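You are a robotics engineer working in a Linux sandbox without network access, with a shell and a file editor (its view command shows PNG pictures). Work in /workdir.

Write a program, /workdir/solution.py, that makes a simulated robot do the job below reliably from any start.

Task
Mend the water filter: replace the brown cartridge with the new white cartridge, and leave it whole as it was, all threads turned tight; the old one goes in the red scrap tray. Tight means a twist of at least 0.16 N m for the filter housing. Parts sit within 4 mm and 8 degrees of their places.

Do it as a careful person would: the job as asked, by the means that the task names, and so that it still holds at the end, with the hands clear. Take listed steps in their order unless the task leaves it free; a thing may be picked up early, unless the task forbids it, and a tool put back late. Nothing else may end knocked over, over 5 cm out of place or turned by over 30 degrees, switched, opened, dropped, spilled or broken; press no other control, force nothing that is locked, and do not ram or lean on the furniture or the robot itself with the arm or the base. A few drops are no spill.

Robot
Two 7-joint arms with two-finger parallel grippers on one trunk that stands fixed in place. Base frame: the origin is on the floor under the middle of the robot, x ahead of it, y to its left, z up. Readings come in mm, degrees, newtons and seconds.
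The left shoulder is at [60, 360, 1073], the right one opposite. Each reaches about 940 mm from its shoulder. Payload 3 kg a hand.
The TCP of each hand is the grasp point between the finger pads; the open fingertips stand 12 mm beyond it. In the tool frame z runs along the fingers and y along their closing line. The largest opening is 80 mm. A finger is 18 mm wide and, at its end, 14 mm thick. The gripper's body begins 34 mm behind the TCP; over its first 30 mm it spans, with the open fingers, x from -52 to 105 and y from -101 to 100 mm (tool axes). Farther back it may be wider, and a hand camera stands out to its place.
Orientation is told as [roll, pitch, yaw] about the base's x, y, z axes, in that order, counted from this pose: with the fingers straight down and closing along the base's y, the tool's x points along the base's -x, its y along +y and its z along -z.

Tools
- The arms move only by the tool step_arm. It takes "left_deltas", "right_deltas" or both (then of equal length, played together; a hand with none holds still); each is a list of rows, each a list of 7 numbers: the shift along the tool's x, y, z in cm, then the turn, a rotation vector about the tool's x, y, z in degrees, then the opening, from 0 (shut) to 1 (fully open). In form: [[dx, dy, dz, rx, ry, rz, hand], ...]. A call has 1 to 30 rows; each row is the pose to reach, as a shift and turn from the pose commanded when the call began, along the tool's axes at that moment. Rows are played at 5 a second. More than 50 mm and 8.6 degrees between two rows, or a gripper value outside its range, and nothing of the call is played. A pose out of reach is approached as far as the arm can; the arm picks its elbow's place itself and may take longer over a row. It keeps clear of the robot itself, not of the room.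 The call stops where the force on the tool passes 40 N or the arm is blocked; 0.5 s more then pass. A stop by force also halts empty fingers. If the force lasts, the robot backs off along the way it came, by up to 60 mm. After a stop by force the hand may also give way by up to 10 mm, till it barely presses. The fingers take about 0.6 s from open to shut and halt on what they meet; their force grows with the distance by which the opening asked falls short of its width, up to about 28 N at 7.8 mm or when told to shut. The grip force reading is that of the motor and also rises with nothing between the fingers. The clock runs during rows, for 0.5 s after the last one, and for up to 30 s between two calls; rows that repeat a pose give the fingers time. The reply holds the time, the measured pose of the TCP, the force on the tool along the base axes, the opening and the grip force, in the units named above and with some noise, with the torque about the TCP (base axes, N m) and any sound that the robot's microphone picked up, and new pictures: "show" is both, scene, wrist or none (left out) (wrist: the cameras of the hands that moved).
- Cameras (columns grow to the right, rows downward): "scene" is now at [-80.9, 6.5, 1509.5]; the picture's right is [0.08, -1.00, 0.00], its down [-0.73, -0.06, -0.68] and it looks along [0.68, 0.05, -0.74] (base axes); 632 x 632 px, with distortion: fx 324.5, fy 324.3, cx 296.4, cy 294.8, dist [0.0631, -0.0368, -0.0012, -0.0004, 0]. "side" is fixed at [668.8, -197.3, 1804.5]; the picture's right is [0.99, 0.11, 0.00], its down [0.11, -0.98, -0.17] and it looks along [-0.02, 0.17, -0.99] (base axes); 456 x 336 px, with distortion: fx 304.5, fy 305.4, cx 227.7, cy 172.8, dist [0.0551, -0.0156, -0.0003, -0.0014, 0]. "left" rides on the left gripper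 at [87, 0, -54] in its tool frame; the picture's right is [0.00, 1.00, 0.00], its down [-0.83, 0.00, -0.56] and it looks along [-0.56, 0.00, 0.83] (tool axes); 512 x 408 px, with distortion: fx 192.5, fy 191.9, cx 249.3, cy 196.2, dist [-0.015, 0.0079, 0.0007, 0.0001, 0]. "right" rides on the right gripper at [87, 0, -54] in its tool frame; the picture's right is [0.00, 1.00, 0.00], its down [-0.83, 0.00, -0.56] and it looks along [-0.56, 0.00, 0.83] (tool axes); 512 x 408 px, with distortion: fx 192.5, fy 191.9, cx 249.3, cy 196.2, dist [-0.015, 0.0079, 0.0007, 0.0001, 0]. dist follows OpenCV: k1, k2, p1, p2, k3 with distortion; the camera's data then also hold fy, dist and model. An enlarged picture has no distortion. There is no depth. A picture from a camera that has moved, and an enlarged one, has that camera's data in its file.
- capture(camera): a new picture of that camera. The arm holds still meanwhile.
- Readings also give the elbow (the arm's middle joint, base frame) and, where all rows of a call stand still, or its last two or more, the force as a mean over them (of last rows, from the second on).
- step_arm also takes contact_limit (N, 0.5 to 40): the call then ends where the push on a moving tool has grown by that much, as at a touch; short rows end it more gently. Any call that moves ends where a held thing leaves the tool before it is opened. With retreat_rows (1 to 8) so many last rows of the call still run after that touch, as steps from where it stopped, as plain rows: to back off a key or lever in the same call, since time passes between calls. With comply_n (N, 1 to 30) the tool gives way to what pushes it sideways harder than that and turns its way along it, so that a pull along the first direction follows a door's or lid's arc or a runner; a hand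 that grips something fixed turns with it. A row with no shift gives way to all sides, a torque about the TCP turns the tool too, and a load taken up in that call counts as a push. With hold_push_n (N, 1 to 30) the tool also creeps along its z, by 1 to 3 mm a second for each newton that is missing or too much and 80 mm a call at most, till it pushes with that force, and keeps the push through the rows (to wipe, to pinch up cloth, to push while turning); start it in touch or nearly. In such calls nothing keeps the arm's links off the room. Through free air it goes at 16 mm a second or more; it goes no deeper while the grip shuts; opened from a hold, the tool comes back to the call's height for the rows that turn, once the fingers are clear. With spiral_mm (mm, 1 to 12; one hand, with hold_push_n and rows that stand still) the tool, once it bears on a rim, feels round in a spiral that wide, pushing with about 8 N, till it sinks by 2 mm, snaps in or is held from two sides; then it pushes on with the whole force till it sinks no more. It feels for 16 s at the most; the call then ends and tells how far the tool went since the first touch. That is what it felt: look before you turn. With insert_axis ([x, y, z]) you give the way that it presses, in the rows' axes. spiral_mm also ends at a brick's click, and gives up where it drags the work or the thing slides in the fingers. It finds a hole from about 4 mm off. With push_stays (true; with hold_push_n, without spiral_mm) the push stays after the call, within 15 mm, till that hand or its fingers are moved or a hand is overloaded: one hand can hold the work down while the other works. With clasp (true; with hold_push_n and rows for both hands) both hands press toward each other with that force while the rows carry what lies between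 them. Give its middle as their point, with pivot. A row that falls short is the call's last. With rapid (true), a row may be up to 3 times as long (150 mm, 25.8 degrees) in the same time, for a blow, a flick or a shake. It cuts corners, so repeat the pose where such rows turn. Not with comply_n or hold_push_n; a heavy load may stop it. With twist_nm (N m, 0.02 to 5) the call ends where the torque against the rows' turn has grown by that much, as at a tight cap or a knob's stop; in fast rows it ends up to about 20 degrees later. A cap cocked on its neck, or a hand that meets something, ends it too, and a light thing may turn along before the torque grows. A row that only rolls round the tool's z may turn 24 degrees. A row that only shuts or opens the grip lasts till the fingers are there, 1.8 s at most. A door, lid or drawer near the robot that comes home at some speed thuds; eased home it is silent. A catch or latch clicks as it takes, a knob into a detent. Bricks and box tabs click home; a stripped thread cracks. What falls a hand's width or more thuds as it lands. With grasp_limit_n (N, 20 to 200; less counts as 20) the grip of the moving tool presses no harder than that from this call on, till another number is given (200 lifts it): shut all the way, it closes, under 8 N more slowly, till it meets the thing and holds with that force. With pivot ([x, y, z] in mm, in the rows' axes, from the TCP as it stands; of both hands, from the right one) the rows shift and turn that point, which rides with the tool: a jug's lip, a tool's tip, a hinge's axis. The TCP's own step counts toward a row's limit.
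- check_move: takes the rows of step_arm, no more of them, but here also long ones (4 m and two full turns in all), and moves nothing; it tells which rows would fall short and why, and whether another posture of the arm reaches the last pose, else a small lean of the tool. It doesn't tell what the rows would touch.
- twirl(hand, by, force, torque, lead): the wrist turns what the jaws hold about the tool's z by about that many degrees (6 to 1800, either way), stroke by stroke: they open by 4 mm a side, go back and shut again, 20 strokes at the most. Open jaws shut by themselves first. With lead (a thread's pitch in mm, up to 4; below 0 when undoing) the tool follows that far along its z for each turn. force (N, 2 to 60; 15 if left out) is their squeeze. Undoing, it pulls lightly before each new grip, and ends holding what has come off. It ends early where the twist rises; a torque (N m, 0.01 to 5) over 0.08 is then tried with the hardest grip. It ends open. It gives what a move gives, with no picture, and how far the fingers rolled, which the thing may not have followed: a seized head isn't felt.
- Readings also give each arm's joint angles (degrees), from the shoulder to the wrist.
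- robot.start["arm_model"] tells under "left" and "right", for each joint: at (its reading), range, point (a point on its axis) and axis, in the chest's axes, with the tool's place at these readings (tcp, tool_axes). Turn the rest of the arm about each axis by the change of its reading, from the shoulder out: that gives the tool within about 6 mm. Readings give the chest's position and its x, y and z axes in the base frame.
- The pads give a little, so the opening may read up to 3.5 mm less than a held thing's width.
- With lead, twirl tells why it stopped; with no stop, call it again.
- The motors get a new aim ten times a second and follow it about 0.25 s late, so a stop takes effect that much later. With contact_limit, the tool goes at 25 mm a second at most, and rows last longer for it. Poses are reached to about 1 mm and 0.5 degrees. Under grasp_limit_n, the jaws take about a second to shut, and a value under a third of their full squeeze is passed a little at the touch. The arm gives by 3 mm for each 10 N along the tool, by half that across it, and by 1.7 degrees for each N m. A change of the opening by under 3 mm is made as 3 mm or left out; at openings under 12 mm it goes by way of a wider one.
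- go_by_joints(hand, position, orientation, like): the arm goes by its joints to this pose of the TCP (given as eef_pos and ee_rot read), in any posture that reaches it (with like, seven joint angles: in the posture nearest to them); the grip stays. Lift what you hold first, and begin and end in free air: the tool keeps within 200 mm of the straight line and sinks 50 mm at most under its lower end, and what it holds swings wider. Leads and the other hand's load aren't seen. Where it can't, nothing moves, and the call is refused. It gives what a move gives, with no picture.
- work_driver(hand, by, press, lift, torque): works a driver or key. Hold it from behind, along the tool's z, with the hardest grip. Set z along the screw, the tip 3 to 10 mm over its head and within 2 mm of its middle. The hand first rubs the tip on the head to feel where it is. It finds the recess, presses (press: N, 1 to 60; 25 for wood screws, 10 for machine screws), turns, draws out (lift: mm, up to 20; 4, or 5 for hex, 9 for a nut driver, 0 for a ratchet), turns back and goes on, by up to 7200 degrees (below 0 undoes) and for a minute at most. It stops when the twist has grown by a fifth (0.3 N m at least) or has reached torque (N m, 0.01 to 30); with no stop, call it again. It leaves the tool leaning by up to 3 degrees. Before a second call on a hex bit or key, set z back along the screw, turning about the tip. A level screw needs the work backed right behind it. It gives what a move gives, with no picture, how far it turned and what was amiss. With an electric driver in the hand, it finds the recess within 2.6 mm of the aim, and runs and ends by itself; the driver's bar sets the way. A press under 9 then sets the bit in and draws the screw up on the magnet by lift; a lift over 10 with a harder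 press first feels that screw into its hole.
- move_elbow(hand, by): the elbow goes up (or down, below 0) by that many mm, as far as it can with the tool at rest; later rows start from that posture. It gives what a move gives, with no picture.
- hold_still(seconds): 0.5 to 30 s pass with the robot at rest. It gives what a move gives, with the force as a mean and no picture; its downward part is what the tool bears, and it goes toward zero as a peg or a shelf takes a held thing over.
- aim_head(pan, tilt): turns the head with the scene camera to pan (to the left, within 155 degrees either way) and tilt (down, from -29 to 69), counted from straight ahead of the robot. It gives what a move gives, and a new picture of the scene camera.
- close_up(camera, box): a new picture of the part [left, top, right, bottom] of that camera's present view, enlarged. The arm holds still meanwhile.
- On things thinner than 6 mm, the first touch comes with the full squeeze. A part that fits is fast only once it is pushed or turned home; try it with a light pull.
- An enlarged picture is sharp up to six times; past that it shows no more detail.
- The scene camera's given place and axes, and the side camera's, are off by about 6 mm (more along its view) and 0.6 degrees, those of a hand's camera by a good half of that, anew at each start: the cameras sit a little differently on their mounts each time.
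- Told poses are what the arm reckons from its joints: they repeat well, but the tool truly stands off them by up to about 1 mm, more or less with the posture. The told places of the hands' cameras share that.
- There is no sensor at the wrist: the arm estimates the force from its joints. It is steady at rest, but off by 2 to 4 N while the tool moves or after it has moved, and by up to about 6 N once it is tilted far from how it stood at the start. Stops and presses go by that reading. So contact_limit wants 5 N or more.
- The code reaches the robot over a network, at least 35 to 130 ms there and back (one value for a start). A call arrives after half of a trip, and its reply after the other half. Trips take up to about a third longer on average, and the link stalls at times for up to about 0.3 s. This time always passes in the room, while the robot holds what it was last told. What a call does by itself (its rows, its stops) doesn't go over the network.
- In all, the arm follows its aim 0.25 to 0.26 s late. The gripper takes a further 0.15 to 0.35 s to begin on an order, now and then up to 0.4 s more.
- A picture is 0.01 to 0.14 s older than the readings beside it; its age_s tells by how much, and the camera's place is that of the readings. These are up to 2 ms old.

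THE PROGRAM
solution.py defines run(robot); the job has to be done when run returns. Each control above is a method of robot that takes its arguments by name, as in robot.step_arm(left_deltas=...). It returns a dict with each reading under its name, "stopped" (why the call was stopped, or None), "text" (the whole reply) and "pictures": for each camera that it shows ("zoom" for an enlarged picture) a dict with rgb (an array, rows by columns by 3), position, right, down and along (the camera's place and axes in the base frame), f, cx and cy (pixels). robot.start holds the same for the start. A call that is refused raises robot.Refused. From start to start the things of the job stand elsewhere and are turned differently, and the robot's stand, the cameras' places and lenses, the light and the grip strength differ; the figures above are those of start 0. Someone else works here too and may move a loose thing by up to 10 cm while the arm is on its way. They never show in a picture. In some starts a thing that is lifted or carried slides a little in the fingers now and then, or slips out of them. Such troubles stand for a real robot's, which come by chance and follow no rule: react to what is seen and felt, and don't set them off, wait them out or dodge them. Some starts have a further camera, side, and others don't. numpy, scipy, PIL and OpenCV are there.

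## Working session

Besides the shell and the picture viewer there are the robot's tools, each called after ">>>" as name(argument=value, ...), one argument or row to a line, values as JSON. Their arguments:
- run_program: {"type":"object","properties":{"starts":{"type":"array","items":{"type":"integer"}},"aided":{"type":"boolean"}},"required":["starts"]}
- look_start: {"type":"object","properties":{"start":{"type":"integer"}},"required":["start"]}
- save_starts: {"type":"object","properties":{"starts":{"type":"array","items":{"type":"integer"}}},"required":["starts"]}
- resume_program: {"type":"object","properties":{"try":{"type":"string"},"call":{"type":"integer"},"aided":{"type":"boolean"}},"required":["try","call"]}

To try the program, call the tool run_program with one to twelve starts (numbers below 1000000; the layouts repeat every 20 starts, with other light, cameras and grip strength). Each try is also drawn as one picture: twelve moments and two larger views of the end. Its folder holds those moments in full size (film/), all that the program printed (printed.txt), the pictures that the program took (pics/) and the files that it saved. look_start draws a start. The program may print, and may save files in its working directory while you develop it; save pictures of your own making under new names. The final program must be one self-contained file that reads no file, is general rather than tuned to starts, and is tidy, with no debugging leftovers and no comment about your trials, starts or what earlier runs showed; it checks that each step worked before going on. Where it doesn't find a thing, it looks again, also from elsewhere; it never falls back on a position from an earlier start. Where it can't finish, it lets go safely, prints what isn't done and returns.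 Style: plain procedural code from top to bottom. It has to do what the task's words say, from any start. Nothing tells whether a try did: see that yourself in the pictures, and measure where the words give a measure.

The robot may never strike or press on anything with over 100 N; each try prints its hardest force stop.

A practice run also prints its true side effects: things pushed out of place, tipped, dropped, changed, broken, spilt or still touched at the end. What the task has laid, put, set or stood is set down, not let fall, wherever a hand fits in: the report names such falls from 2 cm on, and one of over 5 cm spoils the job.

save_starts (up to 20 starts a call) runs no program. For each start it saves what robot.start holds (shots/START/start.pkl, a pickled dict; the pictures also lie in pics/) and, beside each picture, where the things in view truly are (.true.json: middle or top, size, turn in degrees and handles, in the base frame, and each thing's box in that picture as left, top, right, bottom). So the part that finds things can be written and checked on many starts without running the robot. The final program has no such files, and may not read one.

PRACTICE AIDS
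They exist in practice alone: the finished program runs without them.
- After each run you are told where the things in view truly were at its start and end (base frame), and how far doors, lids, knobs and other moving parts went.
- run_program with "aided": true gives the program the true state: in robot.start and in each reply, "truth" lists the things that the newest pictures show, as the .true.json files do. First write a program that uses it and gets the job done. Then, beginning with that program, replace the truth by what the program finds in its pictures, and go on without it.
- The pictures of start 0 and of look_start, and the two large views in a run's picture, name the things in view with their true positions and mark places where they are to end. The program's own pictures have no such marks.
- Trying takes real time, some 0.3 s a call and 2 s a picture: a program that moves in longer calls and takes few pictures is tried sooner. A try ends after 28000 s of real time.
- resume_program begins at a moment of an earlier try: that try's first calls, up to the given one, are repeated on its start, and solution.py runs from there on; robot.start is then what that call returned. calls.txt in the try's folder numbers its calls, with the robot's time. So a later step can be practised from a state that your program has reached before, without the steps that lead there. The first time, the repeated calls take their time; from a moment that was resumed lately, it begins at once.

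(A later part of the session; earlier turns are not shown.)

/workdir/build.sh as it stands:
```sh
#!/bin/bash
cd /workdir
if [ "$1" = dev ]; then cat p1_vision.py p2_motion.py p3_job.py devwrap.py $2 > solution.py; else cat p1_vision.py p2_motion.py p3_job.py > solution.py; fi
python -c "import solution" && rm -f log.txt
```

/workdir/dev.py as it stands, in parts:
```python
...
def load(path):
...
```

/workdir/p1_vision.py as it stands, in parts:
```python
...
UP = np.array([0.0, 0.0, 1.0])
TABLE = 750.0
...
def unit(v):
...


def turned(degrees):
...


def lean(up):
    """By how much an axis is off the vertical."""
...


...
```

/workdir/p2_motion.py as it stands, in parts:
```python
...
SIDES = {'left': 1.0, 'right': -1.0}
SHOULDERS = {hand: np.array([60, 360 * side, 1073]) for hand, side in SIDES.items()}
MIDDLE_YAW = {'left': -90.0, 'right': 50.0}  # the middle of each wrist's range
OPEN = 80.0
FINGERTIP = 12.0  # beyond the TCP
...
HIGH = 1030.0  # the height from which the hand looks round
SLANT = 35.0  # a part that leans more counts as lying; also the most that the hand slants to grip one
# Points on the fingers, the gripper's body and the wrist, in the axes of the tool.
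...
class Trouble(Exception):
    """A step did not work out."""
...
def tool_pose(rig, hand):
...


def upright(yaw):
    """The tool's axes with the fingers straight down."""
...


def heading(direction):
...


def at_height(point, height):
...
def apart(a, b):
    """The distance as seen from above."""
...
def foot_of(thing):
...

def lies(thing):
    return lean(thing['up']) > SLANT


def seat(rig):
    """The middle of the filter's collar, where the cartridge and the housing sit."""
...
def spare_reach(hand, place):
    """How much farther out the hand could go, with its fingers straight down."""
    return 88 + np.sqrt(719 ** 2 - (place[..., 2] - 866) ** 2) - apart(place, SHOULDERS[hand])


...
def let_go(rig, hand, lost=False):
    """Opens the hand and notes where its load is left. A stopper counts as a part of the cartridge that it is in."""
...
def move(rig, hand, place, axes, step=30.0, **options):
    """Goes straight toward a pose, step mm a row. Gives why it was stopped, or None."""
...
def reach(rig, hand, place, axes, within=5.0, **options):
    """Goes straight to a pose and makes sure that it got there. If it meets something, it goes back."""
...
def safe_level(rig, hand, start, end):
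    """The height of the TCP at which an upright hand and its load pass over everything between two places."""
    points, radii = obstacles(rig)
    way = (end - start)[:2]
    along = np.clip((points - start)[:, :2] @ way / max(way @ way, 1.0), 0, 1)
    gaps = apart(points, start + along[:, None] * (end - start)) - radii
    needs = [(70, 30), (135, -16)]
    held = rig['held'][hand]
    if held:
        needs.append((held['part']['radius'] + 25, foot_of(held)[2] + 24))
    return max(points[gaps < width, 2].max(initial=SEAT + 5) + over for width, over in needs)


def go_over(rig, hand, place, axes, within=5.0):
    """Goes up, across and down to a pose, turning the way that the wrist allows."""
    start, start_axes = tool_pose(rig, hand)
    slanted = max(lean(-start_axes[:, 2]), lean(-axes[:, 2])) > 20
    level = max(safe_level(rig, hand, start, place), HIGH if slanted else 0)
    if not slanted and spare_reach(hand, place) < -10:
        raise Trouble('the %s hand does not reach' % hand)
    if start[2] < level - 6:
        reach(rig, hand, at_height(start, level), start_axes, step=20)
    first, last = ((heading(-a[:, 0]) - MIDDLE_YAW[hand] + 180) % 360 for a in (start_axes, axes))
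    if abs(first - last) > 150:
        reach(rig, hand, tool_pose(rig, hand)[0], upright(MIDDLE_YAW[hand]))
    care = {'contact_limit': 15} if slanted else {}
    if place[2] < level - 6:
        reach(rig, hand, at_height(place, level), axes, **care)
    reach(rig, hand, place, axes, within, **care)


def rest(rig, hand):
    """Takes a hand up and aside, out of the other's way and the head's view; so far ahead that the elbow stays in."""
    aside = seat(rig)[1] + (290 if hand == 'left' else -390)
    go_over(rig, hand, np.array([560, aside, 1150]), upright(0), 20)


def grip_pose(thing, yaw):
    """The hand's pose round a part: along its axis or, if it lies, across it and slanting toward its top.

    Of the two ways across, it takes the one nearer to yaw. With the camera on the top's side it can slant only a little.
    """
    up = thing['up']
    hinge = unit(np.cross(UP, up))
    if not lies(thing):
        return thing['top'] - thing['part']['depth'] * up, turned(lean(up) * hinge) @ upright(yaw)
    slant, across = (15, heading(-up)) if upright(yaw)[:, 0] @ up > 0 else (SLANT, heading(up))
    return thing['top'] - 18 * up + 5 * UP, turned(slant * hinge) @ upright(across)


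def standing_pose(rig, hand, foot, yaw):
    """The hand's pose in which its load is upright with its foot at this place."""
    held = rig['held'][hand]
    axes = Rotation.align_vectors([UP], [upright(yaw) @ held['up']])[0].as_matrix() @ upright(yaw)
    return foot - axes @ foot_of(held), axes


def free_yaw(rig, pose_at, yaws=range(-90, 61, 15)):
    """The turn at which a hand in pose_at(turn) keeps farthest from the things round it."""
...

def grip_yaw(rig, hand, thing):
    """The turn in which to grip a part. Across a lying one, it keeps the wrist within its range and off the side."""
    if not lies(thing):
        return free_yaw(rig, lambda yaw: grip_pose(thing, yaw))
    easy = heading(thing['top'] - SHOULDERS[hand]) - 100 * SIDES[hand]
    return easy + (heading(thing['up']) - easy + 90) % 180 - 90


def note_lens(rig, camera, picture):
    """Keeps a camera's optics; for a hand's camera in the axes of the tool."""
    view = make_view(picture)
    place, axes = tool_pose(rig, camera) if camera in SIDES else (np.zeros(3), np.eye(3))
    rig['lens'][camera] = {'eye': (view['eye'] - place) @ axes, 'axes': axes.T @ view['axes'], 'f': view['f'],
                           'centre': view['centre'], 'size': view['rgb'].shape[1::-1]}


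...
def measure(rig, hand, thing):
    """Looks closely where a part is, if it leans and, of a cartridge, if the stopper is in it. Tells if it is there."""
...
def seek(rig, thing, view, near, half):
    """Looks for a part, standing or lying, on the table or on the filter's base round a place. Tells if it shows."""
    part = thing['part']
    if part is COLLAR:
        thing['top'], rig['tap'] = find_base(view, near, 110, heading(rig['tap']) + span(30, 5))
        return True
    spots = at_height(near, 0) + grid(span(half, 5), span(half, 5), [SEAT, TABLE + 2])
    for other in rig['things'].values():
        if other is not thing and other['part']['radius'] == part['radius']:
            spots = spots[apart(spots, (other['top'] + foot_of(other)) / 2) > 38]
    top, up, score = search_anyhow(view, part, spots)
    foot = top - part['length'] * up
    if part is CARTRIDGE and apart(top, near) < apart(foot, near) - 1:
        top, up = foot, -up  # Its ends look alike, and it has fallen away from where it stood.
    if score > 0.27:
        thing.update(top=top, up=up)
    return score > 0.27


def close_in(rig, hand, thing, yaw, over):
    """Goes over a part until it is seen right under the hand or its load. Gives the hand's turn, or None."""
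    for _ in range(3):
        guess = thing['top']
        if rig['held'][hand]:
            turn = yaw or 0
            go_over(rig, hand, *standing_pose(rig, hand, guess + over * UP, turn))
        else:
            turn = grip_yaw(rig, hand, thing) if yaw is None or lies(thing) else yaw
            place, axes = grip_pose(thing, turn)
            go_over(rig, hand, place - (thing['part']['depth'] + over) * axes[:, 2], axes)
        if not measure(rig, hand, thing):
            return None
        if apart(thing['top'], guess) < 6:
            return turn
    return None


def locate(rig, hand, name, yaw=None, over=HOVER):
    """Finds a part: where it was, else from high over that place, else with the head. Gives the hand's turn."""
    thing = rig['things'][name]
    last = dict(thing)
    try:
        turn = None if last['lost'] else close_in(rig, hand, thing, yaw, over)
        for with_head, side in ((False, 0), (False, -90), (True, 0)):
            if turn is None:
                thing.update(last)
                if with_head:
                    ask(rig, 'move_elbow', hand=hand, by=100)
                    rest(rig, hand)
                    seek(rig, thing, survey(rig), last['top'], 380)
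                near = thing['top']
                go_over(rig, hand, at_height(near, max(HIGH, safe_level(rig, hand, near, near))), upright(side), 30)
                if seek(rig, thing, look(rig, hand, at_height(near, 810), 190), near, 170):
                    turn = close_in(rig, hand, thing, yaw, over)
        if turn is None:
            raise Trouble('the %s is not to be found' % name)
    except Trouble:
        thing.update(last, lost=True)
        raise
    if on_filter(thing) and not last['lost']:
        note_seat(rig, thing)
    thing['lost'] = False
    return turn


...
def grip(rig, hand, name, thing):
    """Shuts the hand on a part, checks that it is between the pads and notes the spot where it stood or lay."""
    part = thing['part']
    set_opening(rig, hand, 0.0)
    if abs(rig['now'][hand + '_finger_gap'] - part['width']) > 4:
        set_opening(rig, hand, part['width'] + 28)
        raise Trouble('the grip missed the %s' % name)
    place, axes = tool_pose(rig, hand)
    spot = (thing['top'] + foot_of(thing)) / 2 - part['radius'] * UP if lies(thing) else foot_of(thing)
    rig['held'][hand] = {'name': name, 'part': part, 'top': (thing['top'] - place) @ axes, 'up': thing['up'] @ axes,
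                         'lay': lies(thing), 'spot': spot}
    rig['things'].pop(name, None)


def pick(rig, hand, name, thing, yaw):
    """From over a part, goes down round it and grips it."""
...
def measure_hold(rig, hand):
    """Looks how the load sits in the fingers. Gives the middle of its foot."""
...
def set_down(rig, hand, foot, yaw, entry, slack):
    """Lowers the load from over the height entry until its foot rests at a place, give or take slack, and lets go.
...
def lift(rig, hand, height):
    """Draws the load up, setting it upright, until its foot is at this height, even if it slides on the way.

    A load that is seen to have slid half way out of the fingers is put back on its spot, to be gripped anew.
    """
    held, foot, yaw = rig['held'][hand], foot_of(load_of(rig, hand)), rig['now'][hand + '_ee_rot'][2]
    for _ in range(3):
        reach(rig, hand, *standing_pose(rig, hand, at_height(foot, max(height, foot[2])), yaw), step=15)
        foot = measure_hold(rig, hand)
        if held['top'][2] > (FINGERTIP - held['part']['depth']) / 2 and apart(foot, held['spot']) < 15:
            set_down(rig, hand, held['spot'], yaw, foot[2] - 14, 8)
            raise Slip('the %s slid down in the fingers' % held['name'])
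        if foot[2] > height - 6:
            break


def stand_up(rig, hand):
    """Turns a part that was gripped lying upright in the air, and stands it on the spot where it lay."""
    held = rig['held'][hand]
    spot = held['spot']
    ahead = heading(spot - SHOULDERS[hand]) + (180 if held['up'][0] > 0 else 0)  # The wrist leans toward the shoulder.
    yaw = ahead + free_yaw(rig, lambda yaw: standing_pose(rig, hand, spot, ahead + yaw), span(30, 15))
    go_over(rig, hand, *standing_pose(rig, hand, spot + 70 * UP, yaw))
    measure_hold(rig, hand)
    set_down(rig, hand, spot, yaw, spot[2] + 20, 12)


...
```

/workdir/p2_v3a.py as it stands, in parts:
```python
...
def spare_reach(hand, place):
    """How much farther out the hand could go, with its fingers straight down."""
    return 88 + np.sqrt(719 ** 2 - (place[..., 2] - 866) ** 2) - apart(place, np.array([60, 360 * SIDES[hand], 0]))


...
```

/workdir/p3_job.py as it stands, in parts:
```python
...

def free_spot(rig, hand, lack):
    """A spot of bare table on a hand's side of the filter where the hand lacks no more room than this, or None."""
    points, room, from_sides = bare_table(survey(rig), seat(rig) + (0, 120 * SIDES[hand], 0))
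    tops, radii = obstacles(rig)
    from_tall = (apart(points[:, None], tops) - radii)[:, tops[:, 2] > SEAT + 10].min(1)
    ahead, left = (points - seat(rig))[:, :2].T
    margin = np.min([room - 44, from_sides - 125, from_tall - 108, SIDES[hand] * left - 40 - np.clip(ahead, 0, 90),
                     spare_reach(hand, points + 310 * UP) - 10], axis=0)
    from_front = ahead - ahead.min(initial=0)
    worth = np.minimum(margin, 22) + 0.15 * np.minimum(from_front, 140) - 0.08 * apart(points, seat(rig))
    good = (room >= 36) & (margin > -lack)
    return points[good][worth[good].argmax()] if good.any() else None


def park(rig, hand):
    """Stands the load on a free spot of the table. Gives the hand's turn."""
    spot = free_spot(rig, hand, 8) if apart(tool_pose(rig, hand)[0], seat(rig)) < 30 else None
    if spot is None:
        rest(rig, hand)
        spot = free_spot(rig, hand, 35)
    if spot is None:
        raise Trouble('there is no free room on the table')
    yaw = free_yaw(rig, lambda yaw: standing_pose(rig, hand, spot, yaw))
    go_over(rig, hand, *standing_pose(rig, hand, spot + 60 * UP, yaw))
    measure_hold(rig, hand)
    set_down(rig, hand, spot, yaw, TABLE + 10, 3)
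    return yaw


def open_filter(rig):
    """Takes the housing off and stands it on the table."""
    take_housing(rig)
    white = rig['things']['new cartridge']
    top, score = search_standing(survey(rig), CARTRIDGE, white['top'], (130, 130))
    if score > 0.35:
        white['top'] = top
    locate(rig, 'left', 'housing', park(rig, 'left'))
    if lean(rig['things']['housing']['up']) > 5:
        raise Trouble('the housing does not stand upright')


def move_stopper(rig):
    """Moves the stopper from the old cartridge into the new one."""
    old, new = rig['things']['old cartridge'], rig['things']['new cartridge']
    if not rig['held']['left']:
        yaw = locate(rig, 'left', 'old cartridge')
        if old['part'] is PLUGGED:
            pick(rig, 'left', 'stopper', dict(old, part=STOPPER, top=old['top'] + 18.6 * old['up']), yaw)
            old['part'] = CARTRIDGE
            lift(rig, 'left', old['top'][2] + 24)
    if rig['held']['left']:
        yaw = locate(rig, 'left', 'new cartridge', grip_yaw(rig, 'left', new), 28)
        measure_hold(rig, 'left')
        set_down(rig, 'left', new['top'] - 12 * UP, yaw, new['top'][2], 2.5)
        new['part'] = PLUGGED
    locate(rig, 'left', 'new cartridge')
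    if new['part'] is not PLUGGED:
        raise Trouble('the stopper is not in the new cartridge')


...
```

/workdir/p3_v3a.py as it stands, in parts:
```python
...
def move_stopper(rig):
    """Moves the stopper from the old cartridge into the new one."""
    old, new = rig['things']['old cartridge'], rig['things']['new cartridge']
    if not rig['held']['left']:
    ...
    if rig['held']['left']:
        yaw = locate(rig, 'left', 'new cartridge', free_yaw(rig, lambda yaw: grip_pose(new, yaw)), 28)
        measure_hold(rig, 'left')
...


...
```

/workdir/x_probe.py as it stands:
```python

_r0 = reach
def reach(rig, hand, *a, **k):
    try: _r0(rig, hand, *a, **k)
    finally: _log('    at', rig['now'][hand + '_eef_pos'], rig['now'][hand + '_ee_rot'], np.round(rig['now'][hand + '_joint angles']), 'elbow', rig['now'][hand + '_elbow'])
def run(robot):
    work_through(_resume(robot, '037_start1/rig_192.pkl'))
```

>>> resume_program(
  try="037_start1",
  call=195,
  aided=true,
)

```text
start 1: the program ran to its end; ended at 332 s after 32 calls; force stops 0; side effects: filter housing is still touched; picture: runs/039_start1/film.png
truly, at the start (base frame, mm): water filter base middle [734.0, -31.0, 815.0], turned -98.0 degrees; white cartridge middle [754.0, 229.0, 811.0], turned -80.0 degrees; cartridge stopper middle [732.0, 15.0, 899.0], turned -98.0 degrees; filter housing middle [732.0, 15.0, 852.0], turned -98.0 degrees; brown cartridge middle [732.0, 15.0, 838.0], turned -98.0 degrees; filter scrap top [724.0, -345.0, 754.0], turned -106.0 degrees; red scrap tray middle [724.0, -345.0, 767.0], turned -106.0 degrees; water filter leaflet middle [949.0, -281.0, 883.0], turned -91.0 degrees; teal tray middle [754.0, 229.0, 756.0], turned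 -80.0 degrees
truly, at the end (base frame, mm): water filter base middle [734.0, -30.0, 815.0], turned -98.0 degrees; white cartridge middle [732.0, 15.0, 838.0], turned -61.0 degrees; cartridge stopper middle [732.0, 14.0, 899.0], turned -124.0 degrees; filter housing middle [590.0, 223.0, 995.0], turned -78.0 degrees; brown cartridge middle [725.0, -345.0, 811.0], turned -127.0 degrees; filter scrap top [724.0, -345.0, 754.0], turned -106.0 degrees; teal tray middle [754.0, 229.0, 756.0], turned -80.0 degrees; red scrap tray middle [724.0, -345.0, 767.0], turned -106.0 degrees
Could not put the housing back: the left hand met something.
Could not put the housing back: the left hand met something.
Could not put the housing back: the left hand met something.
Could not put the housing back: the left hand met something.
Could not put the housing back: the left hand met something.
Could not take the hands clear: the left hand met something.
Not done: put the housing back; screw the housing tight; take the hands clear.
```

```bash
cd /workdir && cut -c1-230 runs/039_start1/log.txt | head -50
```

```text
[1] == put the housing back 273.0 wall 1
[2]     at [623.4, 108.1, 1030.0] [0.0, 0.0, 0.4] [ 22.  14.   3. 106.  -1.  60.  25.] elbow [204.0, 298.9, 1360.1]
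[3]   anyhow HOUSING [595.2 298.2 780.6] [-0.1  1.  -0. ] 0.65
[4]     at [594.2, 299.9, 901.7] [0.3, -15.1, -84.3] [ -3.  12.   7. 131.  23.  36. -99.] elbow [209.0, 357.9, 1364.0]
[5]     at [595.4, 300.3, 856.8] [-0.3, -14.9, -83.9] [  -4.   18.    8.  130.   24.   31. -101.] elbow [238.2, 359.9, 1347.1]
[6]     free HOUSING [597.5 300.8 777. ] lean 92 share 0.98
[6]   measure True HOUSING [597.5 300.8 777. ] lean 92 err [0.6 1. ]
[9]     at [597.7, 294.1, 826.1] [-0.4, -14.9, -82.4] [  -3.   23.    9.  130.   25.   27. -100.] elbow [258.9, 359.0, 1331.8]
[12]     at [599.2, 283.1, 782.2] [0.1, -15.0, -82.5] [  -3.   30.   10.  128.   27.   21. -102.] elbow [287.9, 359.0, 1307.0]
[13]   grip housing 289.5 55.3 [599.2, 283.1, 782.2] [-0.2, 2.1, -1.8]
[14]     at [600.2, 282.9, 1029.8] [0.1, -14.8, -82.8] [ -1.   1.   6. 125.  18.  52. -89.] elbow [147.0, 354.0, 1388.2]
[15]   stop 298.7 stopped in row 17 (left hand): the arm was blocked (forearm on something outside
[16]   stop 301.2 stopped in row 10 (left hand): the arm was blocked (forearm on something outside
[17]     at [601.8, 260.7, 1031.3] [26.8, 24.6, -121.3] [ 71. -10. -63. 140. -62.  19. -66.] elbow [122.9, 401.7, 1391.0]
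[17] >> Could not put the housing back: the left hand met something.
[17]   elbow 403.0 360.1 [ 71. -10. -63. 140. -62.  19. -66.]
[17] == put the housing back 302.2 wall 28
[18]   stop 305.4 stopped in row 9 (left hand): the arm was blocked (forearm on something outside)
[20]     at [602.1, 260.4, 1031.7] [26.8, 24.7, -121.1] [ 68. -10. -60. 140. -61.  19. -67.] elbow [121.9, 398.0, 1391.1]
[20] >> Could not put the housing back: the left hand met something.
[20]   elbow 398.0 360.1 [ 68. -10. -60. 140. -61.  19. -67.]
[20] == put the housing back 308.6 wall 36
[21]   stop 312.2 stopped in row 9 (left hand): the arm was blocked (forearm on something outside)
[23]     at [602.4, 260.2, 1032.3] [26.7, 24.7, -121.1] [ 69. -10. -61. 140. -61.  19. -67.] elbow [122.0, 397.9, 1391.0]
[23] >> Could not put the housing back: the left hand met something.
[23]   elbow 398.6 358.9 [ 69. -10. -61. 140. -61.  19. -67.]
[23] == put the housing back 315.4 wall 43
[24]   stop 318.6 stopped in row 9 (left hand): the arm was blocked (forearm on something outside)
[26]     at [602.2, 260.5, 1032.5] [26.8, 24.6, -121.2] [ 68. -10. -60. 140. -61.  19. -67.] elbow [121.8, 398.3, 1391.1]
[26] >> Could not put the housing back: the left hand met something.
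[26]   elbow 399.0 358.9 [ 68. -10. -60. 140. -61.  19. -67.]
[26] == put the housing back 321.8 wall 50
[27]   stop 325.1 stopped in row 9 (left hand): the arm was blocked (forearm on something outside)
[28]   stop 327.5 stopped in row 8 (left hand): the arm was blocked (forearm on something outside)
[29]     at [602.5, 259.3, 1032.4] [27.3, 26.5, -122.6] [ 71. -10. -63. 139. -66.  19. -64.] elbow [123.0, 401.1, 1391.1]
[29] >> Could not put the housing back: the left hand met something.
[29]   elbow 401.1 358.9 [ 71. -10. -63. 139. -66.  19. -64.]
[29] == take the hands clear 328.5 wall 58
[30]   stop 330.4 stopped in row 2 (left hand): the arm was blocked (forearm on something outside)
[32]     at [602.7, 258.9, 1032.5] [27.3, 26.5, -122.5] [ 66.  -9. -58. 140. -64.  18. -66.] elbow [122.0, 393.0, 1392.0]
[32] >> Could not take the hands clear: the left hand met something.
[32]   elbow 396.9 358.9 [ 66.  -9. -58. 140. -64.  18. -66.]
[32] >> Not done: put the housing back; screw the housing tight; take the hands clear.
```

View /workdir/runs/039_start1/film.png

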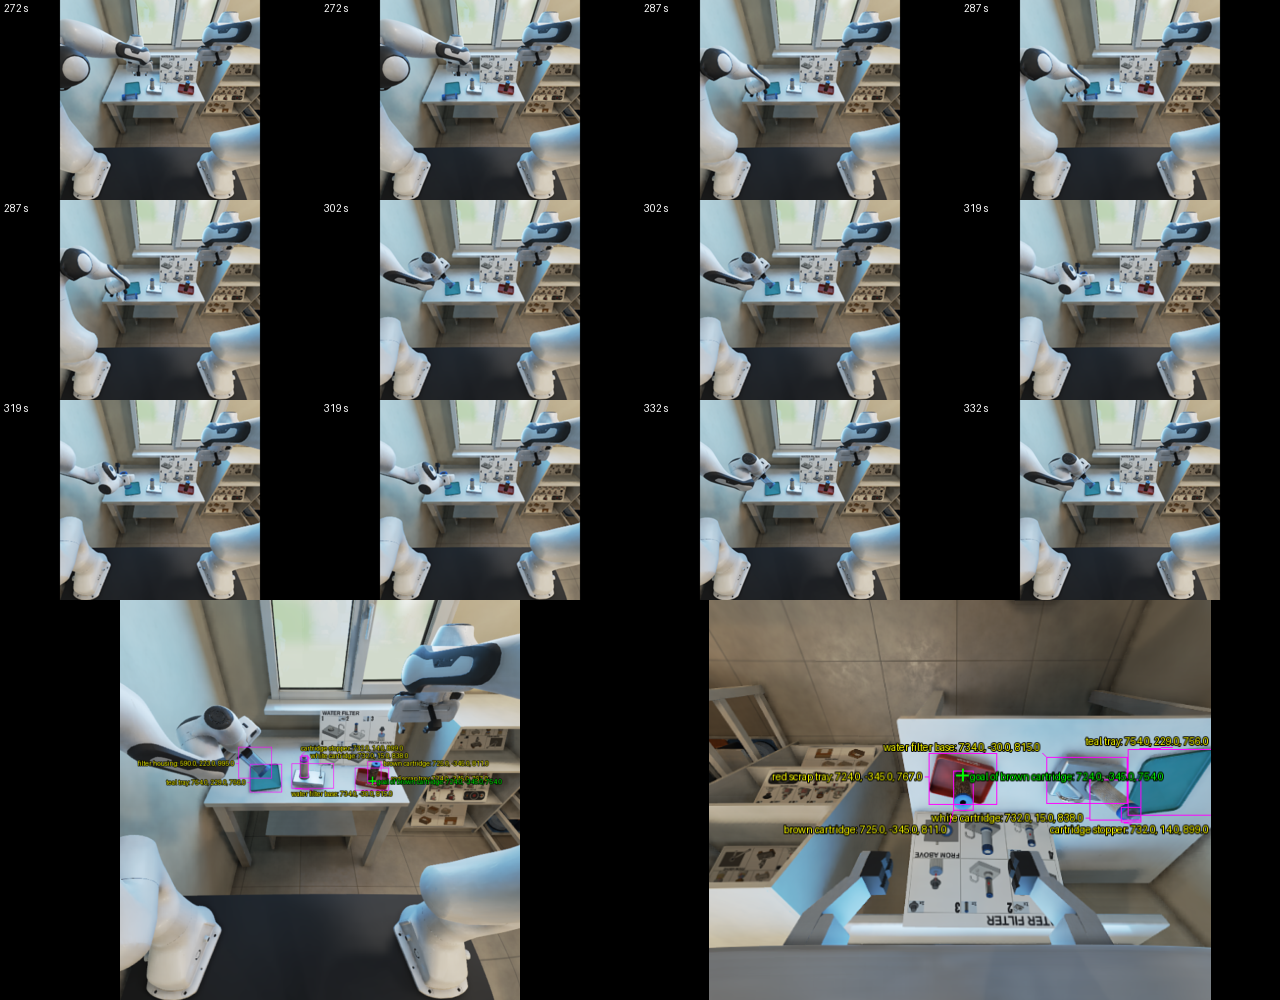

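```bash
cd /workdir && python - <<'EOF'
p=open('p2_motion.py').read()
def rep(a,b):
    global p
    assert p.count(a)==1,(p.count(a),a)
    p=p.replace(a,b)
rep('''        needs.append((held['part']['radius'] + 25, foot_of(held)[2] + 24))
''','''        foot, radius = foot_of(held), held['part']['radius']
        needs.append((np.hypot(*foot[:2]) + radius + 25, foot[2] + radius * np.hypot(*held['up'][:2]) + 24))
''')
old=p[p.index('def go_over('):p.index('def rest(')]
rep(old,'''def go_over(rig, hand, place, axes, within=5.0):
    """Goes up, across and down to a pose, turning the way that the wrist allows.

    The hand travels upright and slants only at the ends, since slanting on the way swings the elbow out.
    """
    start, start_axes = tool_pose(rig, hand)
    first, last = heading(-start_axes[:, 0]), heading(-axes[:, 0])
    slanted = lean(-axes[:, 2]) > 10
    level = safe_level(rig, hand, start, place)
    if spare_reach(hand, place) < -10:
        raise Trouble('the %s hand does not reach' % hand)
    if start[2] < level - 6:
        reach(rig, hand, at_height(start, level), start_axes, step=20)
    if lean(-start_axes[:, 2]) > 10:
        reach(rig, hand, tool_pose(rig, hand)[0], upright(first))
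    if np.ptp((np.array([first, last]) - MIDDLE_YAW[hand] + 180) % 360) > 150:
        reach(rig, hand, tool_pose(rig, hand)[0], upright(MIDDLE_YAW[hand]))
    if place[2] < level - 6:
        reach(rig, hand, at_height(place, level), upright(last) if slanted else axes)
    care = {'contact_limit': 15} if slanted else {}
    if slanted:
        reach(rig, hand, place, upright(last), **care)
    reach(rig, hand, place, axes, within, **care)


''')
rep("    Of the two ways across, it takes the one nearer to yaw. With the camera on the top's side it can slant only a little.","    Of the two ways across, it takes the one nearer to yaw. With the camera on the top's side it can slant less.")
rep("(15, heading(-up))","(20, heading(-up))")
open('p2_motion.py','w').write(p)
EOF
./build.sh dev x_probe.py; awk 'length>120' p1_vision.py p2_motion.py p3_job.py
```

```text
(no output)
```

>>> resume_program(
  try="037_start1",
  call=195,
  aided=true,
)

```text
start 1: the program ran to its end; ended at 392 s after 58 calls; force stops 0; side effects: none; picture: runs/040_start1/film.png
truly, at the start (base frame, mm): water filter base middle [734.0, -31.0, 815.0], turned -98.0 degrees; white cartridge middle [754.0, 229.0, 811.0], turned -80.0 degrees; cartridge stopper middle [732.0, 15.0, 899.0], turned -98.0 degrees; filter housing middle [732.0, 15.0, 852.0], turned -98.0 degrees; brown cartridge middle [732.0, 15.0, 838.0], turned -98.0 degrees; filter scrap top [724.0, -345.0, 754.0], turned -106.0 degrees; red scrap tray middle [724.0, -345.0, 767.0], turned -106.0 degrees; water filter leaflet middle [949.0, -281.0, 883.0], turned -91.0 degrees; teal tray middle [754.0, 229.0, 756.0], turned -80.0 degrees
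truly, at the end (base frame, mm): water filter base middle [734.0, -30.0, 815.0], turned -98.0 degrees; white cartridge middle [732.0, 15.0, 838.0], turned -61.0 degrees; cartridge stopper middle [732.0, 14.0, 899.0], turned -124.0 degrees; filter housing middle [627.0, 229.0, 780.0], turned 11.0 degrees; brown cartridge middle [725.0, -345.0, 811.0], turned -127.0 degrees; filter scrap top [724.0, -345.0, 754.0], turned -106.0 degrees; red scrap tray middle [724.0, -345.0, 767.0], turned -106.0 degrees; teal tray middle [754.0, 229.0, 756.0], turned -80.0 degrees
Could not put the housing back: the housing slipped out.
Could not put the housing back: the left hand met something.
Could not put the housing back: the left hand met something.
Could not put the housing back: the left hand met something.
Could not put the housing back: the left hand met something.
Could not put the housing back: the left hand met something.
Not done: put the housing back; screw the housing tight.
```

```bash
cd /workdir && cut -c1-200 $(ls -d runs/040*)/log.txt | head -42
```

```text
[1] == put the housing back 273.0 wall 1
[2]     at [623.4, 108.1, 1030.0] [0.0, 0.0, 0.4] [ 22.  14.   3. 106.  -1.  60.  25.] elbow [204.0, 298.9, 1360.1]
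[3]   anyhow HOUSING [595.2 298.2 780.6] [-0.1  1.  -0. ] 0.65
[4]     at [594.6, 305.8, 901.7] [-0.1, 0.1, -84.2] [  2.  13.   4. 130.  -2.  38. -77.] elbow [210.0, 348.9, 1363.0]
[5]     at [594.6, 305.9, 855.5] [-0.1, 0.1, -83.9] [  2.  18.   4. 130.  -2.  32. -76.] elbow [238.2, 347.9, 1346.1]
[6]     at [594.1, 304.7, 855.4] [0.3, -20.1, -84.2] [ -15.   19.   18.  131.   28.   31. -107.] elbow [238.8, 382.0, 1345.1]
[7]     free HOUSING [597.6 300.9 777.1] lean 92 share 0.94
[7]   measure True HOUSING [597.6 300.9 777.1] lean 92 err [0.6 1. ]
[10]     at [598.3, 298.1, 826.2] [0.2, -20.1, -82.6] [ -14.   24.   18.  130.   29.   26. -106.] elbow [260.1, 383.9, 1329.9]
[13]     at [600.4, 283.1, 782.4] [-0.2, -19.7, -82.5] [ -11.   31.   17.  127.   30.   22. -107.] elbow [290.1, 379.0, 1304.0]
[14]   grip housing 292.5 55.3 [600.4, 283.1, 782.3] [-1.0, 2.0, 0.2]
[15]   stop 294.0 stopped in row 5 (left hand): the held thing left the tool; the commanded pose i
[15]   let go housing 294.0 foot [615.7 161.6 862.8] [1.2, 0.7, -2.5] LOST
[18]   MOVED 298.0 filter housing [606. 230. 780.] [627. 229. 780.] tilt 92 yaw 11.0
[19]   LOST state [('white car', [732.0, 15.0, 838.0], 0), ('cartridge', [732.0, 14.0, 899.0], 0), ('filter ho', [627.0, 229.0, 780.0], 92), ('brown car', [725.0, -345.0, 811.0], 0)]
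[19]     at [600.4, 283.7, 863.8] [0.1, -19.8, -82.5] [ -11.   19.   17.  130.   28.   31. -103.] elbow [237.9, 371.9, 1345.9]
[19] >> Could not put the housing back: the housing slipped out.
[19]   elbow 385.3 360.0 [ -11.   19.   17.  130.   28.   31. -103.]
[19] == put the housing back 298.0 wall 20
[20]     at [600.1, 283.2, 921.7] [0.1, -19.8, -82.5] [-12.  11.  16. 130.  27.  38. -99.] elbow [202.0, 365.0, 1366.9]
[21]     at [600.6, 284.2, 921.2] [-0.1, 0.0, -82.7] [ -2.  12.  10. 128.  -3.  41. -72.] elbow [205.2, 351.0, 1365.1]
[22]     at [596.4, 301.1, 1030.6] [-0.2, -0.2, 0.2] [  1.   1.   5. 124.   0.  55.   6.] elbow [147.1, 350.9, 1388.0]
[23]   anyhow HOUSING [624.9 301.4 780.6] [-0.1  1.  -0. ] 0.51
[24]     at [623.9, 308.6, 855.1] [-0.2, 0.2, -84.0] [ -6.  23.  11. 124.  -8.  34. -73.] elbow [257.0, 365.0, 1334.1]
[25]   stop 314.0 stopped in row 3 (left hand): the arm was blocked (forearm on something outside)
[27]     at [624.2, 309.9, 854.8] [-0.2, 0.2, -83.5] [ -6.  23.  11. 124.  -8.  34. -73.] elbow [256.9, 365.1, 1332.9]
[27] >> Could not put the housing back: the left hand met something.
[27]   elbow 400.0 360.1 [ -6.  23.  11. 124.  -8.  34. -73.]
[27] == put the housing back 316.3 wall 32
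[28]     at [623.5, 309.7, 921.8] [-0.2, 0.2, -83.4] [ -7.  15.  12. 123.  -5.  42. -75.] elbow [219.9, 361.9, 1357.9]
[29]     at [598.0, 301.3, 1029.9] [-0.1, -0.2, -0.2] [ -1.   1.   8. 123.  -0.  55.   6.] elbow [149.0, 350.9, 1387.0]
[30]   anyhow HOUSING [624.9 301.4 780.6] [-0.1  1.  -0. ] 0.52
[31]     at [623.0, 308.8, 855.6] [-0.2, 0.0, -84.1] [ -8.  23.  13. 124.  -9.  35. -73.] elbow [256.0, 369.0, 1334.0]
[32]   stop 331.8 stopped in row 3 (left hand): the arm was blocked (forearm on something outside)
[34]     at [623.4, 308.6, 855.4] [-0.5, 0.0, -84.1] [ -3.  22.   8. 124.  -5.  35. -75.] elbow [256.0, 358.9, 1334.0]
[34] >> Could not put the housing back: the left hand met something.
[34]   elbow 388.1 360.0 [ -3.  22.   8. 124.  -5.  35. -75.]
[34] == put the housing back 333.8 wall 43
[35]     at [622.9, 308.5, 921.5] [-0.4, -0.1, -84.1] [ -4.  15.   9. 123.  -3.  43. -77.] elbow [220.0, 358.0, 1358.0]
[36]     at [596.5, 301.5, 1030.9] [0.1, -0.2, 0.3] [  2.   1.   5. 124.  -0.  55.   7.] elbow [148.0, 351.1, 1387.0]
[37]   anyhow HOUSING [624.9 301.4 780.6] [-0.1  1.  -0. ] 0.51
[38]     at [624.8, 308.7, 855.0] [-0.2, 0.0, -84.4] [ -5.  23.  10. 124.  -7.  34. -74.] elbow [257.0, 364.0, 1333.2]
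```

```bash
cd /workdir && python - <<'EOF'
p=open('p2_motion.py').read()
j=open('p3_job.py').read()
def rep(a,b):
    global p
    assert p.count(a)==1,(p.count(a),a)
    p=p.replace(a,b)
def repj(a,b):
    global j
    assert j.count(a)==1,(j.count(a),a)
    j=j.replace(a,b)
rep("SHOULDERS = {hand: np.array([60, 360 * side, 1073]) for hand, side in SIDES.items()}\n","")
rep("apart(place, SHOULDERS[hand])","apart(place, np.array([60, 360 * SIDES[hand], 0]))")
rep("SLANT = 35.0  # a part that leans more counts as lying; also the most that the hand slants to grip one","SLANT = 35.0  # a part that leans more counts as lying; the hand slants so much to stand one up")
rep('''def lies(thing):
    return lean(thing['up']) > SLANT
''','''def middle_of(thing):
    return (thing['top'] + foot_of(thing)) / 2


def lies(thing):
    return lean(thing['up']) > SLANT


def head_on(thing):
    """Tells if a part lies with its top toward the robot."""
    return lies(thing) and abs(heading(-thing['up'])) < 20
''')
rep(p[p.index('def grip_pose('):p.index('def standing_pose(')],'''def grip_pose(thing, yaw):
    """The hand's pose round a part: along its axis, slanting at its top if it lies head on, else across its middle."""
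    up = thing['up']
    tilt = turned(unit(np.cross(UP, up)) * min(lean(up), SLANT))
    if not lies(thing):
        return thing['top'] - thing['part']['depth'] * up, tilt @ upright(yaw)
    if head_on(thing):
        return thing['top'] - 18 * up + 5 * UP, tilt @ upright(heading(up))
    return middle_of(thing) + 2 * UP, upright(across(thing, yaw))


''')
rep('''def grip_pose(''','''def across(thing, yaw):
    """Of the two turns in which the fingers close across a lying part, the one nearer to yaw."""
    return yaw + (heading(thing['up']) - yaw + 90) % 180 - 90


def grip_pose(''')
rep(p[p.index('def grip_yaw('):p.index('def note_lens(')],'')
rep(p[p.index('def close_in('):p.index('def locate(')],'''def close_in(rig, hand, thing, yaw, over):
    """Goes over a part until it is seen right under the hand or its load. Gives the hand's turn, or None."""
    for _ in range(3):
        guess = dict(thing)
        if rig['held'][hand]:
            turn = yaw or 0
            go_over(rig, hand, *standing_pose(rig, hand, thing['top'] + over * UP, turn))
        else:
            turn = across(thing, MIDDLE_YAW[hand]) if lies(thing) else yaw
            if turn is None:
                turn = free_yaw(rig, lambda yaw: grip_pose(thing, yaw))
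            place, axes = grip_pose(thing, turn)
            go_over(rig, hand, place - (thing['part']['depth'] + over) * axes[:, 2], axes)
        if not measure(rig, hand, thing):
            return None
        if apart(thing['top'], guess['top']) < 6 and head_on(thing) == head_on(guess):
            return turn
    return None


''')
rep("apart(spots, (other['top'] + foot_of(other)) / 2)","apart(spots, middle_of(other))")
rep("and notes the spot where it stood or lay.","and notes how it stood or lay.")
rep("""    spot = (thing['top'] + foot_of(thing)) / 2 - part['radius'] * UP if lies(thing) else foot_of(thing)
""","")
rep("'lay': lies(thing), 'spot': spot}","'was': dict(thing)}")
rep("""        if held['top'][2] > (FINGERTIP - held['part']['depth']) / 2 and apart(foot, held['spot']) < 15:
            set_down(rig, hand, held['spot'], yaw, foot[2] - 14, 8)
""","""        if held['top'][2] > (FINGERTIP - held['part']['depth']) / 2 and apart(foot, foot_of(held['was'])) < 15:
            set_down(rig, hand, foot_of(held['was']), yaw, foot[2] - 14, 8)
""")
rep("is put back on its spot, to be gripped anew.","is put back, to be gripped anew.")
fs=j[j.index('def free_spot('):j.index('def park(')]
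repj(fs,'')
repj(j[j.index('def park('):j.index('def open_filter(')],'')
rep(p[p.index('def stand_up('):],fs+'''def find_room(rig, hand):
    """A free spot for the load, looked for with the hand still over the filter or else out of the head's view."""
    spot = free_spot(rig, hand, 8) if apart(tool_pose(rig, hand)[0], seat(rig)) < 30 else None
    if spot is None:
        rest(rig, hand)
        spot = free_spot(rig, hand, 35)
    if spot is None:
        raise Trouble('there is no free room on the table')
    return spot


def park(rig, hand):
    """Stands the load on a free spot of the table. Gives the hand's turn."""
    spot = find_room(rig, hand)
    yaw = free_yaw(rig, lambda yaw: standing_pose(rig, hand, spot, yaw))
    go_over(rig, hand, *standing_pose(rig, hand, spot + 60 * UP, yaw))
    measure_hold(rig, hand)
    set_down(rig, hand, spot, yaw, TABLE + 10, 3)
    return yaw


def lay_head_on(rig, hand):
    """Lays a part that was gripped lying on a free spot of the table, with its top toward the robot."""
    held = rig['held'][hand]
    place = find_room(rig, hand) + held['part']['radius'] * UP
    axes = upright(0 if held['up'][0] > 0 else 180)
    go_over(rig, hand, place + 24 * UP, axes)
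    move(rig, hand, place - 14 * UP, axes, step=3, contact_limit=7)
    let_go(rig, hand)


def stand_up(rig, hand):
    """Turns a part that was gripped head on upright in the air, and stands it on the spot where it lay."""
    held = rig['held'][hand]
    spot = middle_of(held['was']) - held['part']['radius'] * UP
    yaw = free_yaw(rig, lambda yaw: standing_pose(rig, hand, spot, yaw), SIDES[hand] * np.arange(-15, 46, 15))
    go_over(rig, hand, *standing_pose(rig, hand, spot + 70 * UP, yaw))
    measure_hold(rig, hand)
    set_down(rig, hand, spot, yaw, spot[2] + 20, 12)


def take(rig, hand, name, height, yaw=None):
    """Picks a part up and lifts its foot to this height. One that lies is first laid head on and stood up."""
    for _ in range(4):
        if not rig['held'][hand]:
            turn = locate(rig, hand, name) if yaw is None else yaw
            pick(rig, hand, name, rig['things'][name], turn)
        was, yaw = rig['held'][hand]['was'], None
        if not lies(was):
            lift(rig, hand, height)
            return
        if head_on(was):
            stand_up(rig, hand)
        else:
            lay_head_on(rig, hand)
    raise Trouble('the %s does not stay upright' % name)
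''')
repj("locate(rig, 'left', 'new cartridge', grip_yaw(rig, 'left', new), 28)","locate(rig, 'left', 'new cartridge', free_yaw(rig, lambda yaw: grip_pose(new, yaw)), 28)")
repj("""        if rig['held'][hand]:
            park(rig, hand)
""","""        if rig['held'][hand] and lies(rig['held'][hand]['was']):
            lay_head_on(rig, hand)
        elif rig['held'][hand]:
            park(rig, hand)
""")
open('p2_motion.py','w').write(p)
open('p3_job.py','w').write(j)
EOF
./build.sh dev x_probe.py; awk 'length>120' p1_vision.py p2_motion.py p3_job.py
```

```text
(no output)
```

>>> resume_program(
  try="037_start1",
  call=195,
  aided=true,
)

```text
start 1: the program ran to its end; ended at 491 s after 146 calls; force stops 0; side effects: none; picture: runs/041_start1/film.png
truly, at the start (base frame, mm): water filter base middle [734.0, -31.0, 815.0], turned -98.0 degrees; white cartridge middle [754.0, 229.0, 811.0], turned -80.0 degrees; cartridge stopper middle [732.0, 15.0, 899.0], turned -98.0 degrees; filter housing middle [732.0, 15.0, 852.0], turned -98.0 degrees; brown cartridge middle [732.0, 15.0, 838.0], turned -98.0 degrees; filter scrap top [724.0, -345.0, 754.0], turned -106.0 degrees; red scrap tray middle [724.0, -345.0, 767.0], turned -106.0 degrees; water filter leaflet middle [949.0, -281.0, 883.0], turned -91.0 degrees; teal tray middle [754.0, 229.0, 756.0], turned -80.0 degrees
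truly, at the end (base frame, mm): water filter base middle [733.0, -30.0, 815.0], turned -99.0 degrees; white cartridge middle [732.0, 15.0, 838.0], turned -63.0 degrees; cartridge stopper middle [732.0, 15.0, 899.0], turned -126.0 degrees; filter housing middle [732.0, 15.0, 852.0], turned -116.0 degrees; brown cartridge middle [725.0, -345.0, 811.0], turned -127.0 degrees; filter scrap top [724.0, -345.0, 754.0], turned -106.0 degrees; red scrap tray middle [724.0, -345.0, 767.0], turned -106.0 degrees; teal tray middle [754.0, 230.0, 756.0], turned -80.0 degrees
The housing is tight, at a twist of about 0.62 N m.
The filter is mended.
```

```bash
cd /workdir && cut -c1-170 $(ls -d runs/041*)/log.txt | head -70
```

```text
[1] == put the housing back 273.0 wall 1
[2]     at [623.4, 108.1, 1030.0] [0.0, 0.0, 0.4] [ 22.  14.   3. 106.  -1.  60.  25.] elbow [204.0, 298.9, 1360.1]
[3]   anyhow HOUSING [595.2 298.2 780.6] [-0.1  1.  -0. ] 0.65
[4]     at [602.2, 228.5, 901.7] [0.0, 0.2, -84.2] [  6.  16.   8. 125.  -4.  39. -68.] elbow [222.0, 331.9, 1355.0]
[5]     at [602.3, 228.2, 857.7] [0.0, 0.2, -84.0] [  6.  21.   7. 126.  -5.  34. -67.] elbow [247.2, 328.9, 1339.1]
[6]     free HOUSING [597.2 300.2 774.1] lean 93 share 0.98
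[6]   measure True HOUSING [597.2 300.2 774.1] lean 93 err [0.3 0.4]
[7]     at [606.5, 230.1, 825.3] [-0.1, -0.3, -82.4] [  6.  26.   7. 124.  -5.  30. -66.] elbow [268.2, 326.9, 1322.9]
[10]     at [606.0, 230.4, 778.3] [0.0, 0.2, -82.4] [  8.  32.   5. 123.  -7.  25. -64.] elbow [293.0, 321.1, 1298.2]
[11]   grip housing 288.0 55.3 [606.0, 230.3, 778.4] [0.8, -0.5, -0.2]
[12]     at [606.1, 230.3, 838.9] [0.1, 0.1, -82.5] [  6.  24.   7. 125.  -6.  32. -65.] elbow [259.9, 328.1, 1329.0]
[13]     at [559.4, 304.9, 1149.0] [0.1, 0.2, 0.2] [  4. -10.   2. 119.   0.  72.   6.] elbow [84.1, 354.9, 1398.9]
[14]   spot [622. 108. 750.]
[15]     at [622.2, 108.2, 970.7] [0.0, -0.4, -0.2] [ 14.  18.  10. 111.  -4.  52.  27.] elbow [225.0, 302.2, 1349.0]
[16]     at [621.7, 107.1, 804.5] [0.0, -0.1, -0.1] [ 18.  35.   6. 112.  -6.  34.  28.] elbow [292.9, 274.9, 1285.9]
[17]   stop 301.3 stopped in row 10 (left hand): the force on the tool changed by as much as was a
[17]   let go housing 301.3 foot [692.6 109.9 786.2] [2.3, 2.1, 0.2] 
[19]     at [621.9, 108.3, 900.9] [0.1, 0.1, 0.1] [ 17.  24.   7. 112.  -4.  44.  27.] elbow [250.8, 289.9, 1327.9]
[20]     at [622.4, 108.9, 900.2] [-0.2, -0.1, -89.9] [  3.  26.  22. 112. -13.  45. -57.] elbow [264.0, 318.0, 1324.2]
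[21]     at [526.8, 107.6, 901.1] [0.0, 0.3, -179.5] [ -13.   16.   41.  131.  -17.   38. -139.] elbow [214.0, 340.0, 1359.9]
[22]     at [527.3, 108.3, 844.8] [0.0, -0.3, -179.5] [  -9.   24.   35.  130.  -25.   33. -134.] elbow [254.0, 342.0, 1335.1]
[23]     at [527.6, 108.4, 846.1] [0.4, 35.1, -179.4] [  20.   19.    5.  133. -107.   16.  -52.] elbow [226.1, 292.0, 1346.1]
[24]     free HOUSING [554.5 111.4 775.1] lean 93 share 0.96
[24]   measure True HOUSING [554.5 111.4 775.1] lean 93 err [0.9 0.9]
[25]     at [546.3, 111.4, 818.4] [-0.4, 35.0, -178.9] [  20.   24.    4.  129. -110.   17.  -50.] elbow [250.9, 284.8, 1327.0]
[28]     at [571.9, 111.6, 780.9] [-0.4, 35.0, -178.9] [  19.   32.    5.  122. -114.   17.  -47.] elbow [283.9, 277.9, 1296.1]
[29]   grip housing 324.4 55.3 [572.3, 111.7, 781.0] [1.6, 1.6, 0.6]
[30]     at [571.5, 112.2, 1036.3] [-0.4, 35.2, -179.0] [  17.   -3.    8.  137.  -47.   20. -112.] elbow [119.0, 330.1, 1393.0]
[31]     at [571.3, 111.6, 1036.4] [0.1, -0.1, -179.0] [  19.    6.    7.  117.   -1.   58. -153.] elbow [163.1, 314.1, 1379.9]
[32]     at [571.9, 112.4, 1036.1] [-0.1, -0.1, -90.0] [ 21.   6.   4. 117.  -0.  58. -64.] elbow [162.0, 313.0, 1380.1]
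[33]     at [620.2, 112.8, 1035.3] [0.0, 0.0, -0.3] [ 25.  13.  -1. 107.   0.  60.  23.] elbow [196.9, 298.0, 1363.2]
[34]     at [620.6, 113.1, 941.9] [0.0, -0.2, 0.7] [ 25.  19.  -1. 112.   0.  48.  24.] elbow [227.1, 285.0, 1344.0]
[35]     at [619.6, 112.2, 940.9] [0.3, -58.3, -0.6] [ 96.  66. -82. 136. -36. -32.  98.] elbow [107.9, 59.2, 1191.0]
[36]   hold HOUSING top [ -5.    0.8 -16.7] tilt [-0.5 -0.1] share 0.48 midz 887.1 true [([625.0, 112.0, 890.0], 2)]
[39]     at [619.8, 112.5, 906.9] [-0.4, -58.9, 0.6] [ 94.  66. -74. 137. -21. -32.  86.] elbow [117.2, 56.9, 1182.0]
[41]   stop 350.1 stopped in row 7 (left hand): the force on the tool changed by as much as was as
[41]   let go housing 350.1 foot [624.9 113.6 749.9] [-0.2, 2.8, -0.8] 
[43]     at [619.8, 112.2, 921.2] [0.8, -58.8, -0.7] [ 92.  54. -66. 138.  -3. -30.  61.] elbow [126.9, 82.1, 1231.1]
[44]     at [619.8, 111.7, 921.2] [-0.2, -0.1, -0.8] [ 34.  22. -11. 113.   6.  46.  19.] elbow [227.8, 264.9, 1336.9]
[45]     at [624.9, 112.3, 940.7] [0.3, -0.1, -0.2] [ 34.  21. -11. 111.   5.  48.  20.] elbow [223.9, 268.1, 1340.0]
[46]   stand HOUSING [629.7 112.6 890.2] d [ 4.9  0.1 -0.6] share 0.84 score 0.54 err [-0.3  0.6]
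[46]   measure True HOUSING [629.7 112.6 890.2] lean 0 err [-0.3  0.6]
[48]     at [629.3, 112.6, 912.0] [-0.2, -0.1, -0.2] [ 33.  24. -10. 111.   6.  45.  19.] elbow [237.1, 261.8, 1329.9]
[49]     at [629.8, 112.4, 866.1] [-0.2, 0.3, 0.1] [ 32.  29.  -9. 111.   7.  41.  19.] elbow [255.1, 252.0, 1311.1]
[50]   grip housing 363.6 54.9 [629.9, 112.2, 866.4] [0.7, -0.6, 0.3]
[51]     at [629.4, 112.7, 926.9] [-0.1, 0.3, 0.1] [ 33.  22. -10. 111.   6.  48.  20.] elbow [231.9, 266.0, 1333.9]
[52]   hold HOUSING top [  0.1   0.3 -24.2] tilt [-0.1 -0.1] share 0.73 midz 880.6 true [([629.0, 113.0, 882.0], 0)]
[53]     at [629.1, 112.5, 1058.8] [-0.1, 0.3, 0.1] [ 33.  13. -10. 103.   3.  64.  22.] elbow [196.1, 289.9, 1362.1]
[54]     at [731.6, 14.8, 1053.5] [-0.1, 0.3, 0.1] [32. 43. -8. 58.  6. 80. 25.] elbow [300.0, 224.9, 1247.9]
[55]   stand COLLAR [732.7  15.4 781. ] d [1.5 0.1 0. ] share 0.89 score 0.81 err [0.7 0.4]
[55]   measure True COLLAR [732.7  15.4 781. ] lean 0 err [0.7 0.4]
[56]   hold HOUSING top [  0.1   0.1 -23.2] tilt [-0.2 -0.1] share 0.77 midz 1006.2 true [([731.0, 14.0, 1007.0], 0)]
[59]     at [733.3, 15.6, 1046.9] [-0.1, -0.2, 0.1] [32. 43. -8. 59.  5. 78. 25.] elbow [300.0, 225.0, 1249.1]
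[62]   stop 382.6 stopped in row 7 (left hand): the force on the tool changed by as much as was as
[62]   let go housing 382.6 foot [732.8  15.7 789. ] [-0.6, 1.7, -0.5] 
[63]   elbow 354.9 360.0 [32. 49. -7. 70.  6. 62. 24.]
[63] == screw the housing tight 384.0 wall 124
[64]     at [733.3, 15.5, 960.0] [-0.1, 0.2, 0.1] [31. 45. -7. 67.  5. 68. 25.] elbow [306.0, 221.0, 1235.8]
[65]     at [731.4, 15.1, 980.5] [-0.2, -0.2, 47.9] [ 36.  44. -14.  67.  10.  70.  70.] elbow [295.9, 210.9, 1243.2]
[66]   stand HOUSING [732.1  15.6 931.2] d [ 0.3 -0.1  1.2] share 0.76 score 0.44 err [0.1 0.6]
[66]   measure True HOUSING [732.1  15.6 931.2] lean 0 err [0.1 0.6]
[69]     at [732.4, 15.9, 952.8] [0.3, 0.1, 48.2] [ 36.  46. -14.  68.  11.  68.  70.] elbow [301.1, 208.9, 1233.0]
[70]     at [732.1, 15.1, 907.4] [0.0, -0.2, 48.1] [ 36.  49. -13.  70.  11.  62.  70.] elbow [306.1, 204.2, 1221.0]
[71]   grip housing 395.6 55.6 [732.0, 15.3, 907.4] [-0.4, 1.5, 0.0]
[73]   turn 168 went 168.1 Tz -0.01 [-0.8, 1.3, 4.2]
[76]     at [732.1, 15.5, 905.8] [0.0, 0.1, 47.5] [ 35.  49. -11.  70.  10.  62.  70.] elbow [308.0, 208.1, 1221.2]
[77]   grip housing 405.5 56.0 [732.2, 15.5, 905.8] [0.8, -0.2, -0.8]
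[79]   turn 168 went 168.0 Tz -0.01 [0.5, 1.1, 4.0]
[84]     at [732.4, 16.0, 904.6] [-0.1, 0.3, 48.0] [ 34.  49. -10.  70.   9.  62.  71.] elbow [309.8, 210.9, 1220.9]
[85]   grip housing 417.1 55.3 [732.3, 16.0, 904.5] [0.3, 1.3, 0.4]
```

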